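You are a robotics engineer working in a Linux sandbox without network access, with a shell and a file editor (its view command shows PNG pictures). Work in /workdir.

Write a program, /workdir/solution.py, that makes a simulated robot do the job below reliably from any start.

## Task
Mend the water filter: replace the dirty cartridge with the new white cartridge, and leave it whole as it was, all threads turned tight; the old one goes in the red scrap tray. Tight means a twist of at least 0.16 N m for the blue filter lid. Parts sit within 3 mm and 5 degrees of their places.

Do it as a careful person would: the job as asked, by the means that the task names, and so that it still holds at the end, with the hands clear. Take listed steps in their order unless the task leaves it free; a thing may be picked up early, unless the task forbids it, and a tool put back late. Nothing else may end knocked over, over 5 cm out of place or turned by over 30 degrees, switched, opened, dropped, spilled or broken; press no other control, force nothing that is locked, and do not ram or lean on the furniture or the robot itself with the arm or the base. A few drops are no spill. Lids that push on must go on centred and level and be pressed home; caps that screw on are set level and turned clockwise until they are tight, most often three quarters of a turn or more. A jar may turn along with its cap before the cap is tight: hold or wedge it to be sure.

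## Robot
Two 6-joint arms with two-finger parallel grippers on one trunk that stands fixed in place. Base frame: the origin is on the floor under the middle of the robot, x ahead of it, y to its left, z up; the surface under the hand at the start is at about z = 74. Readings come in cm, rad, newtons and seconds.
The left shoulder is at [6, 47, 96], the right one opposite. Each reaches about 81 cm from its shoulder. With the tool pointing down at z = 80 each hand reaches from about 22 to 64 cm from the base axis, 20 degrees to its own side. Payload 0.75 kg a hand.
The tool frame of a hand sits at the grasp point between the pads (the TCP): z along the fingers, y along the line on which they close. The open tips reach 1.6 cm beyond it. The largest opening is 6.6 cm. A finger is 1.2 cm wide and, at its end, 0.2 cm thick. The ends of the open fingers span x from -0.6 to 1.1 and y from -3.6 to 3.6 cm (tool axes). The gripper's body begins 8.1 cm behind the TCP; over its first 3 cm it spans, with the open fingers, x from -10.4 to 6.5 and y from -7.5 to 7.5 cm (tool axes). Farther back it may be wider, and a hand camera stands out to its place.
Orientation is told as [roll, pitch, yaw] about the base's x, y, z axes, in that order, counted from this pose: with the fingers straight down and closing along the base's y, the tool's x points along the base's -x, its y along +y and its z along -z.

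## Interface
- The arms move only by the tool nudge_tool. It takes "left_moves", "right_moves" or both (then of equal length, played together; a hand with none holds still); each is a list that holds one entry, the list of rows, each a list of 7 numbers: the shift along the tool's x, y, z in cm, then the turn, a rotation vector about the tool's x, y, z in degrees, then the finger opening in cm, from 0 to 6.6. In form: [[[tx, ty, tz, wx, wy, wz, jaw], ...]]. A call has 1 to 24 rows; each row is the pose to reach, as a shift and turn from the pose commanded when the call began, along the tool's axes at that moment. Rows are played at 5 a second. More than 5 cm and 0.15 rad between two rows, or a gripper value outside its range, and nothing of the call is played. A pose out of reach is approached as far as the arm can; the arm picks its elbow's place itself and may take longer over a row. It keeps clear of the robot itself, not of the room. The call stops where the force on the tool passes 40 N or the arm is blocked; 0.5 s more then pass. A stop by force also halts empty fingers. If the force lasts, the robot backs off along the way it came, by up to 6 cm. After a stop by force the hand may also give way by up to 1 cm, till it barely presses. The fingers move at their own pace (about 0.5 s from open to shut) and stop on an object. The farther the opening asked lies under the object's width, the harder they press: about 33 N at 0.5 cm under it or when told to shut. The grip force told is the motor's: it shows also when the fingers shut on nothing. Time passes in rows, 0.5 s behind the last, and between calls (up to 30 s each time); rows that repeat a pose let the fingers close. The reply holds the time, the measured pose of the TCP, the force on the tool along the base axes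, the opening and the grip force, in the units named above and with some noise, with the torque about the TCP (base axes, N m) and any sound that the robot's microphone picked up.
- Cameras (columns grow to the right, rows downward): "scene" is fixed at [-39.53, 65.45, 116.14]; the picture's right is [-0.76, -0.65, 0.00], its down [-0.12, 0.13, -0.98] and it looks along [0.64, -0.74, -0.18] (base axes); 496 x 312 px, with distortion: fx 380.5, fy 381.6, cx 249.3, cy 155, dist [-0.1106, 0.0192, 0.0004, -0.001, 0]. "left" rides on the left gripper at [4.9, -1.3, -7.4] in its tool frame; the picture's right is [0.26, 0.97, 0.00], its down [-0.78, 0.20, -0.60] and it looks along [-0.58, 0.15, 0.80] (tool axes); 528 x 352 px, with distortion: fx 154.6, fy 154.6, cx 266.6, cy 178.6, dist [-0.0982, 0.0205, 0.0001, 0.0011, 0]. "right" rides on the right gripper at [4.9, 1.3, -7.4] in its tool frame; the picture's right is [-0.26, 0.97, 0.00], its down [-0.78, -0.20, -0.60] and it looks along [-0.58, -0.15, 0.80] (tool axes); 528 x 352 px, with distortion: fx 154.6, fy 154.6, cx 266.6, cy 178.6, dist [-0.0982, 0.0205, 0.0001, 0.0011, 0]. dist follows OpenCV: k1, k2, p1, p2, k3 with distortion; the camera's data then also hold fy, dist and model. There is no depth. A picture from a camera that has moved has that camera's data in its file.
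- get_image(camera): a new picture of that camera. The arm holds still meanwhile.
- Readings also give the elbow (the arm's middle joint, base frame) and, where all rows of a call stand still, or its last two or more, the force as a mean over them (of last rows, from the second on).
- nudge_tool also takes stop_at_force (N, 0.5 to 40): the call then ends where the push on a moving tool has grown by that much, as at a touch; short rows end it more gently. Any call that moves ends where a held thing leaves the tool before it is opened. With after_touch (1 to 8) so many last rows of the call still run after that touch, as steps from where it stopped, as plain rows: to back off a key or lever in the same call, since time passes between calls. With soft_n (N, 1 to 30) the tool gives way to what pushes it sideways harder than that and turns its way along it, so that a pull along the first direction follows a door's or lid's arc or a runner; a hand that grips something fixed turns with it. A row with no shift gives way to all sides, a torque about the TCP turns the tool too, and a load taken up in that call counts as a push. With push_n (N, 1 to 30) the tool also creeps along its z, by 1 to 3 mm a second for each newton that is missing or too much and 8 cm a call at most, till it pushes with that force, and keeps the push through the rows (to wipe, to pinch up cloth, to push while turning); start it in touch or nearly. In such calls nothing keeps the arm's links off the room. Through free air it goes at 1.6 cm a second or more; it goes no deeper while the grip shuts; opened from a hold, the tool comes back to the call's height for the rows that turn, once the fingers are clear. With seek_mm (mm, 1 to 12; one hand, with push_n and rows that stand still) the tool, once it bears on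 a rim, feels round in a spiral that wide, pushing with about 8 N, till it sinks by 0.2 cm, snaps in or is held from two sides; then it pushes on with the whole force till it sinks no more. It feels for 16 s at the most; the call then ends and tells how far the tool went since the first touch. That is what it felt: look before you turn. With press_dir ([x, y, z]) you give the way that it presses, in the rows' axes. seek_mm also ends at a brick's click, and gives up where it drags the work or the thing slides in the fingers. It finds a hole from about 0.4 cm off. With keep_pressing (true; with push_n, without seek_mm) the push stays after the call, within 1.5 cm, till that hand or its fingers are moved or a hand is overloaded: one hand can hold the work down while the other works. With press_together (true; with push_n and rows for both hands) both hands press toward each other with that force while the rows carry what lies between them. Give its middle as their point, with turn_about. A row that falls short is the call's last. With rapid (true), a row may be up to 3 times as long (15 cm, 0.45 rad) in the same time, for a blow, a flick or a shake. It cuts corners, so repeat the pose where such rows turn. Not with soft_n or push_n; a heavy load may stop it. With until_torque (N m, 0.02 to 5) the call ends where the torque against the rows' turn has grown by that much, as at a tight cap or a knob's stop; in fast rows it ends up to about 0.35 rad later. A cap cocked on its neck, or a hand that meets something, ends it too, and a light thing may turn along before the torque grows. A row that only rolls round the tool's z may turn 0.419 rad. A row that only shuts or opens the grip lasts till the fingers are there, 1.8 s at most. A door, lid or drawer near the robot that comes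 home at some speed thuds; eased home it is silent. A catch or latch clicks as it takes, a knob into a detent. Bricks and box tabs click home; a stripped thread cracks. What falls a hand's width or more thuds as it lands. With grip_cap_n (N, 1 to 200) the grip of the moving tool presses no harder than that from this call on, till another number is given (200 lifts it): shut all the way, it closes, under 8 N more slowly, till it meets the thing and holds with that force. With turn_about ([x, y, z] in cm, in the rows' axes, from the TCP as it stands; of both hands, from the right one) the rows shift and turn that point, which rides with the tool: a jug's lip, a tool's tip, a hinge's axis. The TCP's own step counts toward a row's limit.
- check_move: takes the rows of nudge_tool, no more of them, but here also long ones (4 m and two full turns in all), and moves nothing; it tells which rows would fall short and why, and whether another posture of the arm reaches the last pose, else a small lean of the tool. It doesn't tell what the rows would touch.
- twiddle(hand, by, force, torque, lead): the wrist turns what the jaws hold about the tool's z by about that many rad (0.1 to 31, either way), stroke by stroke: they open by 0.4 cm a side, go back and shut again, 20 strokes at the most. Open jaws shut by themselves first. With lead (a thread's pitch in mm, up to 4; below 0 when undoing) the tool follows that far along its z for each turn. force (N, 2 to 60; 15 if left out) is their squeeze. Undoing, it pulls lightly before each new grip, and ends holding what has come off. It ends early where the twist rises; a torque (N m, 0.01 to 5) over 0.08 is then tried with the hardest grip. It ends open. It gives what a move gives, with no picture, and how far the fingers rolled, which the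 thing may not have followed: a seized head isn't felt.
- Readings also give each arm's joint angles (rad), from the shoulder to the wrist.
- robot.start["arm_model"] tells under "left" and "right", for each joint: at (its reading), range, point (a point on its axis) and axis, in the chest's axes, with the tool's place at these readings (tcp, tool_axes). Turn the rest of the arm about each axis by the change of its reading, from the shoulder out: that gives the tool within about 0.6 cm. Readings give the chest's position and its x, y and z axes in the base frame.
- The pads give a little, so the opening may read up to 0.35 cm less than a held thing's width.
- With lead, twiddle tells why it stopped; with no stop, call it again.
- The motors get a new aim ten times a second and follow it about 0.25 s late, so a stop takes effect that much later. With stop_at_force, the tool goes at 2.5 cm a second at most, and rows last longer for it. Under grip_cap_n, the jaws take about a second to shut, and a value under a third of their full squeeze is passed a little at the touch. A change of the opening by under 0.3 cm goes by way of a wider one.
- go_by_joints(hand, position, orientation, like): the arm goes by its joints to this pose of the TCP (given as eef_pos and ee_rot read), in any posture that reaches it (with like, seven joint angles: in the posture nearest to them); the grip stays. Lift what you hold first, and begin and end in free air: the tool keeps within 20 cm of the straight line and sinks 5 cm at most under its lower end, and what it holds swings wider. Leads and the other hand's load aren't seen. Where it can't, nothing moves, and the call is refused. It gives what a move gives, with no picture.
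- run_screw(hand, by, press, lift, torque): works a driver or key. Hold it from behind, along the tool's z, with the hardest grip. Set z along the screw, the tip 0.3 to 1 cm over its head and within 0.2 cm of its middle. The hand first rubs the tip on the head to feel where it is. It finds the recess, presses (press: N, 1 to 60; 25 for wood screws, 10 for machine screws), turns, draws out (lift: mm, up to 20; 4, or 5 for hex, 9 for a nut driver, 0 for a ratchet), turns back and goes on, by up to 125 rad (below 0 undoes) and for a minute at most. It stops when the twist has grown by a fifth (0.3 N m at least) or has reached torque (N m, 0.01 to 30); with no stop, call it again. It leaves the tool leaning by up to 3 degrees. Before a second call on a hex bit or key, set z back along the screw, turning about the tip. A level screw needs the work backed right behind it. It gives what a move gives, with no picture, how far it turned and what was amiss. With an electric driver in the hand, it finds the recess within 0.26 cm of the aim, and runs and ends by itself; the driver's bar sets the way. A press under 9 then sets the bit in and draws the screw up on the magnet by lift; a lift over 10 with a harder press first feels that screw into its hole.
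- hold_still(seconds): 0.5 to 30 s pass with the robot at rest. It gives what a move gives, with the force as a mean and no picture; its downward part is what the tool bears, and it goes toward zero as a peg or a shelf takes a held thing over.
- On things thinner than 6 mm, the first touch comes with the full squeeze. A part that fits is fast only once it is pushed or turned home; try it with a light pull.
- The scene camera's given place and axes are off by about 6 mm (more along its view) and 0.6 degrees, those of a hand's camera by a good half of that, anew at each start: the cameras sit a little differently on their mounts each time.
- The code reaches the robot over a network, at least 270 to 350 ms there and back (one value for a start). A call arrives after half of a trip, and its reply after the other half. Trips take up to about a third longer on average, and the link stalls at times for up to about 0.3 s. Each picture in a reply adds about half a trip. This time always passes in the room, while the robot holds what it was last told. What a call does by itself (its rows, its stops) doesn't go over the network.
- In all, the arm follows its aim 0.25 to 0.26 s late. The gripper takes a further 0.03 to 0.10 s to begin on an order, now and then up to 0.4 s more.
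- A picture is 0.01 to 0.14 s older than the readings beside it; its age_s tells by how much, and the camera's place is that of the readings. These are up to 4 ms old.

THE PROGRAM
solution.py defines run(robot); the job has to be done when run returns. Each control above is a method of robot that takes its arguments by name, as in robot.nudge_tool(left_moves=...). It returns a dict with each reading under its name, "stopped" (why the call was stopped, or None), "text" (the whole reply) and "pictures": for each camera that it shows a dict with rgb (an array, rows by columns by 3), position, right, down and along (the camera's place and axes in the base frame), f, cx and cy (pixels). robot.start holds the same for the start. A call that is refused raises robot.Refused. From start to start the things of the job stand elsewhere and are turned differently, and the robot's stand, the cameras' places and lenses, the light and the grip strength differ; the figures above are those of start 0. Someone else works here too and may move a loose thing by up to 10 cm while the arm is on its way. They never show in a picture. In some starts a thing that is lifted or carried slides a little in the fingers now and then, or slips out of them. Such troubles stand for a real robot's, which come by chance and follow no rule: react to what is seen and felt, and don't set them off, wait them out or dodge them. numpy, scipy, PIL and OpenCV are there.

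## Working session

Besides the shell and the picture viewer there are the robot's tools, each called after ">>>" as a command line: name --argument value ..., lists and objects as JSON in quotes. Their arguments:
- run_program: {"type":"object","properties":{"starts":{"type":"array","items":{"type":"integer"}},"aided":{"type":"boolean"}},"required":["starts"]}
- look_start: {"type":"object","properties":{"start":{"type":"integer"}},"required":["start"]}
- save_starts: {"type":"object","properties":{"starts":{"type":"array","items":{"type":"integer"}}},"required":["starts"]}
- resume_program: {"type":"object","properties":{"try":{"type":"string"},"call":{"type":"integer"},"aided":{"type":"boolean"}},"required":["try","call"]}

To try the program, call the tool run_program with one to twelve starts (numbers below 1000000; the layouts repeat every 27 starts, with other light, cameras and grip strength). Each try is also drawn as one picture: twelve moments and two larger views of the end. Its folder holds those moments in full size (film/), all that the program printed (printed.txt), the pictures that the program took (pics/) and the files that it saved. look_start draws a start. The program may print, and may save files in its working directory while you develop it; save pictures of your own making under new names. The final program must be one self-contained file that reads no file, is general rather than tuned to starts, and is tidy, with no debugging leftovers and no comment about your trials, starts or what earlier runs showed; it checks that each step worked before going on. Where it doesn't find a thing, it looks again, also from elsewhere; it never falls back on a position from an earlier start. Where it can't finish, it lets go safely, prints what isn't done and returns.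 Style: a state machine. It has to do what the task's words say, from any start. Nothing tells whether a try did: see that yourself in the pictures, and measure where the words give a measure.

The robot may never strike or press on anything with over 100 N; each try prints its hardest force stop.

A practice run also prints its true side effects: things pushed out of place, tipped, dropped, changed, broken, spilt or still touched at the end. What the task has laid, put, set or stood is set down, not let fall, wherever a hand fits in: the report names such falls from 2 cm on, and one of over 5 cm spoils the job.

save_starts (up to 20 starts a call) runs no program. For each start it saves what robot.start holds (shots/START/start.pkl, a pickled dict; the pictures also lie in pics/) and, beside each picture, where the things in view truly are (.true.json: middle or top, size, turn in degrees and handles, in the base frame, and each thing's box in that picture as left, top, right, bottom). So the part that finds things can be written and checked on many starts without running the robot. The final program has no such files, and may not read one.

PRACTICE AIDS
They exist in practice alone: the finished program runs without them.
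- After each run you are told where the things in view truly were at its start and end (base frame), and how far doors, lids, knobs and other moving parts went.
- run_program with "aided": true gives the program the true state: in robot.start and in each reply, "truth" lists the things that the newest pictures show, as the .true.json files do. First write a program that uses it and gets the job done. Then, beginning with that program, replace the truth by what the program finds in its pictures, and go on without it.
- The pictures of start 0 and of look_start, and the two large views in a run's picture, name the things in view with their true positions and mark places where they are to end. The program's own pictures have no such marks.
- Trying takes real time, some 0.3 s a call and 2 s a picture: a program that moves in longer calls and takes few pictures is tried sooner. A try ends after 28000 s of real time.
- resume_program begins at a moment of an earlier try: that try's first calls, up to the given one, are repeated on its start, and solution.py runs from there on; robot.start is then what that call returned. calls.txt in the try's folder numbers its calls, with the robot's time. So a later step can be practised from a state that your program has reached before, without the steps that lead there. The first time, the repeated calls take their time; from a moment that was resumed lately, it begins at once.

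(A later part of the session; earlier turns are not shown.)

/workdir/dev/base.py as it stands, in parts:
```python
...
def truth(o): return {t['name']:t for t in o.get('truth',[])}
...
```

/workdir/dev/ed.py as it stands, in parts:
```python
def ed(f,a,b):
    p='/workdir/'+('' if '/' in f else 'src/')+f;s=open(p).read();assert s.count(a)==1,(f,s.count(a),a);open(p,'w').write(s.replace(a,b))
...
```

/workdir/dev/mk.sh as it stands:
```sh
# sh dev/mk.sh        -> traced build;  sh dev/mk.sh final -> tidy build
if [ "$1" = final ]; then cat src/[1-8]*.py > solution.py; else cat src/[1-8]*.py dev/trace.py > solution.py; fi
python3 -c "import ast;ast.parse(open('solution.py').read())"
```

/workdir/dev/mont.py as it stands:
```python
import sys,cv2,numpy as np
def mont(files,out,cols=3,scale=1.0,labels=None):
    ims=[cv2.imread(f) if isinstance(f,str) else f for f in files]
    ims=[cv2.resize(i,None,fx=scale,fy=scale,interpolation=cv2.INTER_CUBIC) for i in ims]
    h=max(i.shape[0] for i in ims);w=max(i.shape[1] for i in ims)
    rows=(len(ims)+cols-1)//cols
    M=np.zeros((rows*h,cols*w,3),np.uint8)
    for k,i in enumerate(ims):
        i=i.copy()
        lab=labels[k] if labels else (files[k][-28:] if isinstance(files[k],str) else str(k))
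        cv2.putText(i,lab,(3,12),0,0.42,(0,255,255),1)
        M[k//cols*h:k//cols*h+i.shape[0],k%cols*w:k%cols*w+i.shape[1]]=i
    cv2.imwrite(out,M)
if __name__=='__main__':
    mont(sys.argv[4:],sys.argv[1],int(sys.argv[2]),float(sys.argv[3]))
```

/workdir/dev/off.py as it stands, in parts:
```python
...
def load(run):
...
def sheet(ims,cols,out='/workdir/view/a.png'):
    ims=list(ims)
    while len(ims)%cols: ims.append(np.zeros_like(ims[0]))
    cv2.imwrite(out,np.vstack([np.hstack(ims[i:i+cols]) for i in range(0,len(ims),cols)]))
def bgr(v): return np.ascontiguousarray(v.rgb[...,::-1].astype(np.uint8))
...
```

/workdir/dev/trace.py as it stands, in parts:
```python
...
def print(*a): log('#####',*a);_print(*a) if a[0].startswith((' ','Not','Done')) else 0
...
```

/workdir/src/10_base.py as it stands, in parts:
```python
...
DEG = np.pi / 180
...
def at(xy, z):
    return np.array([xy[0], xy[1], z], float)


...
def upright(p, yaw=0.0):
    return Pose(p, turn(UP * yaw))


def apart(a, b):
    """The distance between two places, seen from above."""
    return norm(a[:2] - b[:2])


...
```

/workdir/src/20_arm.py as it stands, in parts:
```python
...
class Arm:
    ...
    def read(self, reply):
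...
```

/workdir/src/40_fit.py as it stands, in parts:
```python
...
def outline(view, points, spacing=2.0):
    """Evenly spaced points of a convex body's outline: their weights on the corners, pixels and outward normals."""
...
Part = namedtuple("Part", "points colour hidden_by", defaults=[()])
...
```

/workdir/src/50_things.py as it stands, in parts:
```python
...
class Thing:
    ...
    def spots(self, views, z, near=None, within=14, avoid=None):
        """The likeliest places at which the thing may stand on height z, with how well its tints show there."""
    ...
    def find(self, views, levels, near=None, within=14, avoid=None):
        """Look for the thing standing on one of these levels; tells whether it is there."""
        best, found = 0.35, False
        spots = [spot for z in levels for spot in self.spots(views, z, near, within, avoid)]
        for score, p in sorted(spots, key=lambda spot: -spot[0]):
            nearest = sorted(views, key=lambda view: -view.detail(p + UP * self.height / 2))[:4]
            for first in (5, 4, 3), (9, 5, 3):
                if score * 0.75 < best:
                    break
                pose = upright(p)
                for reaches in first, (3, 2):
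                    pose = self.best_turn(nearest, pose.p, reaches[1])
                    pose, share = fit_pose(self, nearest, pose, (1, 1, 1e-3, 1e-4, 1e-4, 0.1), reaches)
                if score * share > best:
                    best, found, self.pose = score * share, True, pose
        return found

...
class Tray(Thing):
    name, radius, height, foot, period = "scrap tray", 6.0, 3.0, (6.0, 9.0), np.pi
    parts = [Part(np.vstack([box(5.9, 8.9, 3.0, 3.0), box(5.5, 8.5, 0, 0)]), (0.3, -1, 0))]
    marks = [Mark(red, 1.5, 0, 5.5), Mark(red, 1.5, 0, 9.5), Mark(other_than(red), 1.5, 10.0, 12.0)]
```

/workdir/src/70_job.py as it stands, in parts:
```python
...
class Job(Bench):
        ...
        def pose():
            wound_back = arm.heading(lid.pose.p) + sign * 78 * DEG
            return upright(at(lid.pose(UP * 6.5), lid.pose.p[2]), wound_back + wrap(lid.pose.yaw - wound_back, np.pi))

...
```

```bash
cd /workdir && cat dev/trace.py dev/off.py dev/ed.py dev/why.sh dev/slides.py; ls runs | tail -30
```

```text
# ---- dev tracing
import pickle,traceback,time
LOG=[];OUT=[];TRUTH={};MARK=[]
np.set_printoptions(precision=2,suppress=True,linewidth=200)
NAMES={'housing':'water filter housing','lid':'blue filter lid','centring cap':'yellow centring cap','new cartridge':'white cartridge','old cartridge':'dirty cartridge','cap holder':'cap holder','scrap tray':'red scrap tray'}
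def log(*a): OUT.append(f'[{len(LOG)-1}] '+' '.join(map(str,a)))
_print=print
def print(*a): log('#####',*a);_print(*a) if a[0].startswith((' ','Not','Done')) else 0
class Rec:
    def __init__(s,robot):
        s.r=robot; s.start=robot.start; s.Refused=robot.Refused; LOG.append(('start',{},robot.start,None)); s.note(robot.start)
    def note(s,o):
        for t in o.get('truth',[]): TRUTH[t['name']]=t
    def __getattr__(s,n):
        def f(**k):
            o=getattr(s.r,n)(**k); J=JOB[0]
            LOG.append((n,k,o,{a.side:(a.errors,a.load and a.load.name,a.hold and (a.hold.p,a.hold.rot)) for a in J.arms})); s.note(o)
            ex=[l for l in o.get('text','').split('\n') if not l.startswith(('left_','right_','chest','clock','head','stops so')) and 'joints allow' not in l]
            if ex and n!='get_image': log('TEXT',ex)
            return o
        return f
def vs(thing,pose):
    t=TRUTH.get(NAMES[thing.name]);s='%s %s y%.0f t%.1f'%(thing.name,pose.p,pose.yaw/DEG,pose.tilt/DEG)
    if t: s+=' | err %s y%s t%s'%(pose(UP*(.3 if thing.name=='centring cap' else thing.height/2))-t['centre'],t['yaw'],t['tilt'])
    return s
def st(A):
    P=A.pose();return '%s %s y%.0f l%.1f Fz%.0f Tz%.2f j%.2f'%(A.side[0],P.p,P.yaw/DEG,180-P.tilt/DEG,A.push,A.twist,A.opening)
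def tru(thing):
    t=TRUTH.get(NAMES[thing.name]);return '%s%s y%s t%s'%(thing.name[:3],t['centre'],t['yaw'],t['tilt']) if t else ''
def hook(cls,name,after):
    f=getattr(cls,name)
    def g(*a,**k):
        n=len(LOG);r=f(*a,**k);log(name,after(r,len(LOG)-n,*a));return r
    g.__name__=name;setattr(cls,name,g)
SH=[0];_fit=fit_pose
def fit_pose(*a,**k):
    r=_fit(*a,**k);SH.append(round(float(r[1]),2));return r
def shares():
    s=SH[1:];del SH[1:];return s[-6:]
hook(Thing,'find',lambda r,n,t,*a:(vs(t,t.pose) if r else t.name+' NOT FOUND')+' %s'%shares()[1::2])
hook(Thing,'measure',lambda r,n,t,*a:(vs(t,t.pose) if r else t.name+' NOT THERE')+' %s'%shares())
hook(Bench,'check_hold',lambda r,n,b,A,*a:vs(A.load,A.pose()@A.hold.inverse())+' hold %s l%.1f %s'%(A.hold.p,180-A.hold.tilt/DEG,shares()))
hook(Bench,'seize',lambda r,n,b,A,t,*a:'n%d '%n+st(A)+' hold %s '%A.hold.p+tru(t))
hook(Arm,'lower',lambda r,n,A,*a:'n%d gap %.2f '%(n,r)+st(A)+' '+(tru(A.load) if A.load else ''))
hook(Arm,'roll',lambda r,n,A,*a:'%.0f '%(a[0]/DEG)+st(A)+' '+tru(JOB[0].lid)+' '+tru(JOB[0].housing))
hook(Bench,'release',lambda r,n,b,A,*a:'n%d '%n+st(A))
JOB=[];_init=Job.__init__
def init(s,r): JOB.append(s);_init(s,r)
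Job.__init__=init
_run=run
def run(robot):
    try: _run(Rec(robot))
    except Exception: log(traceback.format_exc());_print(traceback.format_exc()[-600:])
    finally:
        log('END',*[tru(t) for t in JOB[0].things])
        pickle.dump(LOG,open('log.pkl','wb'));open('dev.txt','w').write('\n'.join(OUT)+'\n')
"offline helpers"
import glob,pickle,sys,time,types
sys.path.insert(0,'/workdir/dev')
from mont import mont
for _f in sorted(glob.glob('/workdir/src/[1-8]*.py')): exec(compile(open(_f).read(),_f,'exec'))
np.set_printoptions(precision=2,suppress=True,linewidth=200)
NAMES={'housing':'water filter housing','lid':'blue filter lid','centring cap':'yellow centring cap','new cartridge':'white cartridge','old cartridge':'dirty cartridge','cap holder':'cap holder','scrap tray':'red scrap tray'}
def load(run):
    "log, a Job (arms at the end), views by call number"
    L=pickle.load(open(f'/workdir/runs/{run}/log.pkl','rb'));rob=types.SimpleNamespace(start=L[0][2])
    J=Job(rob);arms={a.side:a for a in J.arms};V={};T={t.name:t for t in J.things};truth={}
    for i,(n,k,o,s) in enumerate(L):
        for side,(e,l,h) in (s or {}).items():
            a=arms[side];a.errors=e;a.load=l and T[l];a.hold=h and Pose(*h)
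        if 'clock' in o:
            for a in arms.values(): a.read(o)
        truth={**truth,**{t['name']:t for t in o.get('truth',[])}}
        for c,p in o['pictures'].items():
            v=View(p,arms.get(c));v.truth=truth;v.i=i;V[i if i else c]=v
    return L,J,V
def draw(v,parts,size=70,scale=4,centre=None):
    c=np.rint(v.project(np.vstack([p[0] for p in parts]).mean(0) if centre is None else centre)).astype(int)
    M=np.float32([[scale,0,-(c[0]-size)*scale],[0,scale,-(c[1]-size)*scale]])
    im=cv2.warpAffine(v.rgb[...,::-1].astype(np.uint8),M,(2*size*scale,)*2,flags=cv2.INTER_CUBIC)
    for p in parts:
        for u in outline(v,p[0],3.)[1]: cv2.circle(im,tuple(np.rint(np.clip((u-c+size)*scale,-9999,9999)).astype(int).tolist()),1,(0,255,0),-1)
    if v.arm:
        m=cv2.warpAffine(free_pixels(v),M,(2*size*scale,)*2);im[abs(m-.5)<.15]=(0,0,255)
    return im
def show(v,thing,pose=None,px=360):
    pose=pose or thing.pose;parts=[(pose(p.points),) for p in thing.parts if p.colour is not None] or [(pose(rings((5,1.5))),)]
    uv=v.project(np.vstack([p[0] for p in parts]));size=int(np.clip(np.ptp(uv,axis=0).max()*.7+8,20,150))
    return cv2.resize(draw(v,parts,size,max(1,int(round(px/2/size)))),(px,px),interpolation=cv2.INTER_AREA)
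def calls(run,a,b,names=(),side='right'):
    L,J,V=load(run);A=getattr(J,side)
    for i in range(len(L)):
        n,k,o,s=L[i]
        if s:A.errors=s[side][0]
        if 'clock' in o:A.read(o)
        if a<=i<=b:
            P=A.pose();tr={t['name']:t for t in o.get('truth',[])};mv=k.get(side+'_moves')
            print(i,n[:5],o.get('clock'),{x:y for x,y in k.items() if 'moves' not in x},mv and (len(mv[0]),np.array(mv[0][-1])),P.p,'y%.0f l%.1f F%s T%.2f j%.2f'%(P.yaw/DEG,180-P.tilt/DEG,o.get(side+'_ft_force'),A.twist,A.opening),
              [(tr[NAMES[x]]['centre'],tr[NAMES[x]]['yaw'],tr[NAMES[x]]['tilt']) for x in names if NAMES[x] in tr])
    return L,J,V
def sheet(ims,cols,out='/workdir/view/a.png'):
    ims=list(ims)
    while len(ims)%cols: ims.append(np.zeros_like(ims[0]))
    cv2.imwrite(out,np.vstack([np.hstack(ims[i:i+cols]) for i in range(0,len(ims),cols)]))
def bgr(v): return np.ascontiguousarray(v.rgb[...,::-1].astype(np.uint8))
def surveyed(run):
    L,J,V=load(run)
    for a in J.arms:a.load=None;a.read(L[0][2])
    J.table.views=vs=[V[i] for i in V if not isinstance(i,str) and i<=29]
    for v in vs:v.follow_model()
    J.table.adjust(1)
    for t in J.housing,J.new,J.holder,J.tray:t.find(vs,[74.],avoid=J.housing if t is not J.housing else None)
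    return L,J,V
def ortho(J):
    acc=0
    for v in J.table.views:
        ray=v.p-Table.GRID;w=(ray[...,2:]/np.linalg.norm(ray,axis=2,keepdims=True))**6;f=free_pixels(v)[...,None]
        acc=acc+w*sample(np.dstack([v.rgb[...,::-1]*f,f]),v.project(Table.GRID))
    return np.ascontiguousarray((acc[...,:3]/(acc[...,3:]+1e-6)).astype(np.uint8))
def ed(f,a,b):
    p='/workdir/'+('' if '/' in f else 'src/')+f;s=open(p).read();assert s.count(a)==1,(f,s.count(a),a);open(p,'w').write(s.replace(a,b))
def between(f,a,z,b):
    p='/workdir/'+('' if '/' in f else 'src/')+f;s=open(p).read();assert s.count(a)==1,(f,s.count(a),a);i=s.index(a);j=s.index(z,i+1) if z else len(s);open(p,'w').write(s[:i]+b+s[j:])
# sh dev/why.sh run [before] [after] [count]
grep -m${4:-1} -B${2:-8} -A${3:-3} -E "#####   |Traceback" runs/$1/dev.txt | sed 's/  */ /g; s/\[ /[/g; s/ cartridge//; s/centring //' | cut -c1-170
exec(open('/workdir/dev/off.py').read())
import os
for run in sys.argv[1:]:
    L=pickle.load(open(f'{run}/log.pkl','rb'));rob=types.SimpleNamespace(start=L[0][2]);A={s:Arm(rob,s) for s in('right','left')}
    last={};out=[];prev={};gf=[]
    for i,(n,k,o,s) in enumerate(L):
        if not s or 'clock' not in o: continue
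        tr={t['name']:t for t in o.get('truth',[])}
        held=[s[x][1] for x in s]
        for nm,full in NAMES.items():
            if full in tr:
                c=np.array(tr[full]['centre'])
                if nm in prev and nm not in held and 'housing' not in held and norm(c-prev[nm][0])>1.5: out.append(f'  MOVED {nm} [{prev[nm][1]}-{i}] {prev[nm][0]}->{c} y{tr[full]["yaw"]}')
                prev[nm]=c,i
        for side,a in A.items():
            a.errors=s[side][0];l=s[side][1]
            if not l or NAMES[l] not in tr: last.pop(side,None);continue
            a.read(o);P=a.pose();t=tr[NAMES[l]];rel=P.inverse()(t['centre']);gf.append(o[side+'_grasp_force'])
            if side in last:
                r0,t0,P0,tl=last[side]
                if abs(((rel-r0)@P.rot.T)[2])>.4: out.append(f'  [{i}] {l} slid {(rel-r0)@P.rot.T} tilt {tl}->{t["tilt"]} t+{o["clock"]-t0:.0f}s move {P.p-P0.p} Fz{a.push} j{a.opening}')
                last[side]=rel,t0,P,t['tilt']
            else:
                po=L[i-1][2];a.read(po);pt={t['name']:t for t in po['truth']}.get(NAMES[l])
                if pt and norm(rel-a.pose().inverse()(pt['centre']))>.3: out.append(f'  [{i}] {l} slid at first {(rel-a.pose().inverse()(pt["centre"]))@P.rot.T} tilt {t["tilt"]} move {P.p-a.pose().p} {list(k)[1:]}')
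                last[side]=rel,po['clock'],P,t['tilt']
    print(os.path.basename(run),'grip %.0f'%np.median(gf));[print(x) for x in out if 'push_n' not in x]
004_start7
005_start11
006_start11
007_start11
008_start11
009_start11
010_start11
011_start11
012_start11
013_start11
013_start14
013_start3
014_start28
014_start29
014_start31
014_start32
014_start33
014_start34
014_start35
014_start36
015_start34
015_start36
015_start37
015_start38
015_start39
015_start40
015_start41
015_start42
015_start43
015_start44
```

```bash
cd /workdir && grep -h "scrap tray" runs/015_start*/dev.txt | sed 's/  */ /g; s/\[ /[/g' | cut -c1-150
```

```text
[29] find scrap tray [53.36 -32.18 74. ] y90 t0.0 | err [-0.64 -0.18 -0. ] y-90.0 t0 [0.8]
[168] find scrap tray [53.47 -32.2 74. ] y90 t0.0 | err [-0.53 -0.2 0. ] y-90.0 t0 [0.96]
[29] find scrap tray [43.11 -36.76 74. ] y90 t0.0 | err [-0.89 0.24 -0. ] y-90.0 t0 [0.86]
[144] find scrap tray [43.06 -36.84 74. ] y90 t0.0 | err [-0.94 0.16 -0. ] y-90.0 t0 [0.89]
[29] find scrap tray [43.59 -32.05 74. ] y90 t0.0 | err [-0.41 -0.05 -0. ] y-90.0 t0 [0.67, 0.66]
[174] find scrap tray [45.2 -32.07 74. ] y89 t0.0 | err [1.2 -0.07 0. ] y-90.0 t0 [0.82]
[29] find scrap tray [39.04 -32.32 74. ] y90 t0.0 | err [0.04 -0.32 0. ] y-90.0 t0 [0.81]
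[138] find scrap tray [42.37 -32.49 74. ] y89 t0.0 | err [3.37 -0.49 0. ] y-90.0 t0 [0.58, 0.6]
[29] find scrap tray [39.72 -36.88 74. ] y90 t0.0 | err [0.72 0.12 -0. ] y-90.0 t0 [0.87]
[140] find scrap tray [41.11 -36.98 74. ] y90 t0.0 | err [2.11 0.02 -0. ] y-90.0 t0 [0.87]
[29] find scrap tray [44.56 -32.14 74. ] y90 t0.0 | err [0.56 -0.14 0. ] y-90.0 t0 [0.79]
[150] find scrap tray [46.04 -32.22 74. ] y89 t0.0 | err [2.04 -0.22 0. ] y-90.0 t0 [0.8]
[29] find scrap tray [48.7 -31.55 74. ] y90 t0.0 | err [-0.3 0.45 -0. ] y-90.0 t0 [0.8]
[172] find scrap tray [48.74 -31.93 74. ] y90 t0.0 | err [-0.16 0.37 -0. ] y-90.0 t0 [0.94]
[29] find scrap tray [44.28 -31.66 74. ] y90 t0.0 | err [0.28 0.34 -0. ] y-90.0 t0 [0.78]
[150] find scrap tray [45.79 -31.74 74. ] y90 t0.0 | err [1.79 0.26 0. ] y-90.0 t0 [0.8]
[29] find scrap tray [45.86 -27.32 74. ] y92 t0.0 | err [0.56 0.38 0. ] y92.0 t0 [0.63, 0.62]
[140] find scrap tray [47.25 -27.35 74. ] y92 t0.0 | err [1.95 0.35 0. ] y92.0 t0 [0.79]
[29] find scrap tray [43.5 -31.75 74. ] y90 t0.0 | err [-0.5 0.25 -0. ] y-90.0 t0 [0.72, 0.72]
[152] find scrap tray [43.44 -31.84 74. ] y90 t0.0 | err [-0.56 0.16 -0. ] y-90.0 t0 [0.96]
```

```bash
cd /workdir && cat > /tmp/t.py <<'E'
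exec(open('/workdir/dev/off.py').read())
ims=[]
for run,i in (('015_start38',138),('015_start39',140),('015_start36',144),('015_start40',150)):
    L,J,V=load(run);v=V[i];t=v.truth['red scrap tray'];print(t, v.p)
    P=upright(at(t['centre'],74),90*DEG)
    im=bgr(v)
    for u in outline(v,P(J.tray.parts[0].points),3.)[1]: cv2.circle(im,tuple(np.rint(np.clip(u,-9999,9999)).astype(int).tolist()),0,(0,255,0),-1)
    ims.append(im)
sheet(ims,2)
E
python3 /tmp/t.py
```

```text
{'name': 'red scrap tray', 'centre': [39.0, -32.0, 75.5], 'size': [12.0, 18.0, 3.0], 'yaw': -90.0, 'tilt': 0, 'foot_top_z': [74.0, 77.0]} [ 27.76 -30.47 104.59]
{'name': 'red scrap tray', 'centre': [39.0, -37.0, 75.5], 'size': [12.0, 18.0, 3.0], 'yaw': -90.0, 'tilt': 0, 'foot_top_z': [74.0, 77.0]} [ 27.9  -32.9  104.62]
{'name': 'red scrap tray', 'centre': [44.0, -37.0, 75.5], 'size': [12.0, 18.0, 3.0], 'yaw': -90.0, 'tilt': 0, 'foot_top_z': [74.0, 77.0]} [ 31.7  -31.96 104.72]
{'name': 'red scrap tray', 'centre': [44.0, -32.0, 75.5], 'size': [12.0, 18.0, 3.0], 'yaw': -90.0, 'tilt': 0, 'foot_top_z': [74.0, 77.0]} [ 32.99 -28.61 105.16]
```

View /workdir/view/a.png

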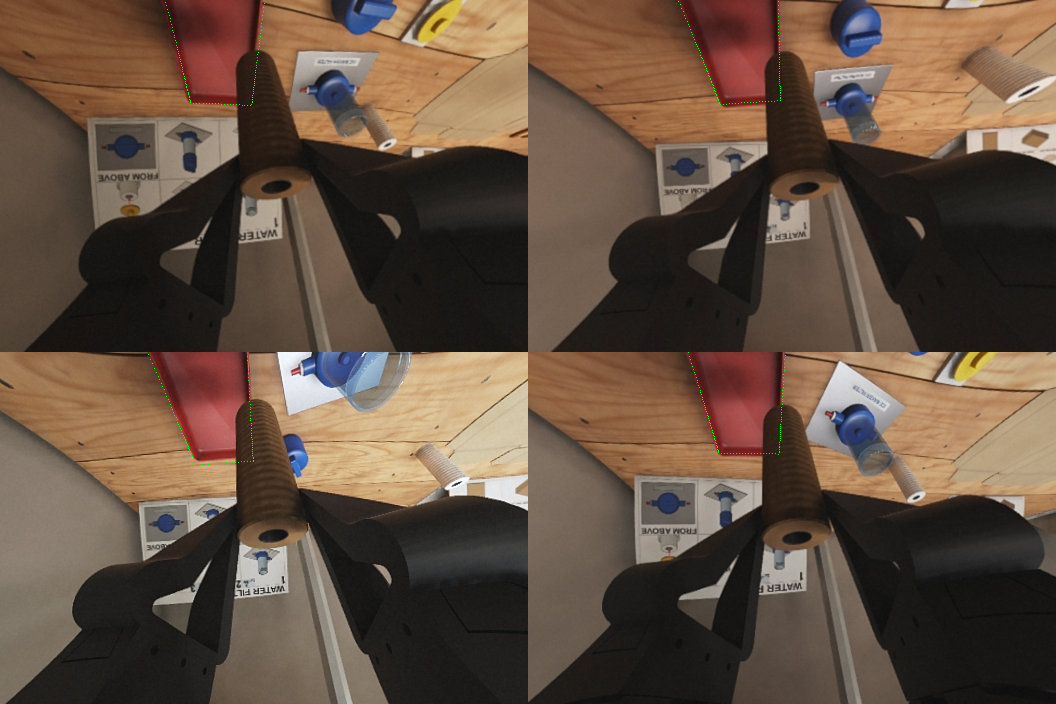

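```bash
cd /workdir && cat > /tmp/t.py <<'E'
exec(open('/workdir/dev/off.py').read())
for run,i in (('015_start34',168),('015_start36',144),('015_start37',174),('015_start38',138),('015_start39',140),('015_start40',150),('015_start41',172),('015_start42',150),('015_start43',140),('015_start44',152)):
    L,J,V=load(run);v=V[i];t=v.truth['red scrap tray'];out=[]
    for col in (0.3,-1,0),(0,-1,0.8),(0.15,-1,0.7):
        J.tray.parts=[Part(J.tray.parts[0].points,col)]
        r=J.tray.find([v],[74.],np.array(t['centre']))
        out.append((r,(J.tray.pose.p-t['centre'])[:2]))
    print(run,out,[(round(s,2),(p-t['centre'])[:2]) for s,p in J.tray.spots([v],74.,np.array(t['centre']))])
E
python3 /tmp/t.py
```

```text
015_start34 [(True, array([-0.53, -0.2 ])), (True, array([-0.52, -0.22])), (True, array([-0.51, -0.22]))] [(np.float64(0.71), array([-0.  , -1.33])), (np.float64(0.67), array([-5.67, -1.  ]))]
015_start36 [(True, array([-0.94,  0.16])), (True, array([-0.93,  0.13])), (True, array([-0.91,  0.15]))] [(np.float64(0.69), array([-0.33, -0.67])), (np.float64(0.66), array([-5.67, -0.67]))]
015_start37 [(True, array([ 1.2 , -0.07])), (True, array([-0.07, -0.08])), (True, array([-0.06, -0.07]))] [(np.float64(0.8), array([1.33, 0.33]))]
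015_start38 [(True, array([ 3.37, -0.49])), (False, array([ 3.37, -0.49])), (False, array([ 3.37, -0.49]))] [(np.float64(0.81), array([2.  , 0.67]))]
015_start39 [(True, array([2.11, 0.02])), (True, array([0.79, 0.01])), (True, array([0.82, 0.03]))] [(np.float64(0.81), array([2.67, 0.33]))]
015_start40 [(True, array([ 2.05, -0.22])), (True, array([ 0.72, -0.22])), (True, array([ 0.74, -0.25]))] [(np.float64(0.79), array([2.33, 0.33]))]
015_start41 [(True, array([-0.18,  0.37])), (True, array([-0.17,  0.35])), (True, array([-0.17,  0.36]))] [(np.float64(0.78), array([1.  , 0.33]))]
015_start42 [(True, array([1.79, 0.27])), (True, array([0.46, 0.21])), (True, array([0.49, 0.24]))] [(np.float64(0.81), array([2.67, 1.  ]))]
015_start43 [(True, array([1.95, 0.35])), (True, array([0.64, 0.3 ])), (True, array([0.66, 0.28]))] [(np.float64(0.79), array([2.67, 1.  ]))]
015_start44 [(True, array([-0.57,  0.16])), (True, array([-0.56,  0.14])), (True, array([-0.55,  0.15]))] [(np.float64(0.69), array([-0.  , -0.67])), (np.float64(0.66), array([-4.67, -0.67]))]
```

```bash
cd /workdir && cat > /tmp/e.py <<'E'
exec(open('/workdir/dev/ed.py').read())
ed('50_things.py','''            for first in (5, 4, 3), (9, 5, 3):
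                if score * 0.75 < best:
                    break
                pose = upright(p)
''','''            last = at(self.pose.p, p[2]) if self.pose and apart(self.pose.p, p) < self.radius else p
            for start, first in (last, (5, 4, 3)), (p, (9, 5, 3)), (p, (5, 4, 3)):
                if score * 0.75 < best:
                    break
                pose = upright(start)
''')
ed('50_things.py','(0.3, -1, 0))]','(0.1, -1, 0.75))]')
E
python3 /tmp/e.py; cat > /tmp/t.py <<'E'
exec(open('/workdir/dev/off.py').read())
for run,i in (('015_start34',168),('015_start38',138),('015_start39',140)):
    L,J,V=load(run);v=V[i];t=v.truth['red scrap tray'];out=[]
    J.tray.pose=upright(at(t['centre'],74),1.57)
    r=J.tray.find([v],[74.],np.array(t['centre']))
    print(run,r,(J.tray.pose.p-t['centre'])[:2])
E
python3 /tmp/t.py; sh dev/mk.sh
```

```text
015_start34 True [-0.51 -0.22]
015_start38 True [ 0.12 -0.45]
015_start39 True [0.81 0.03]
```

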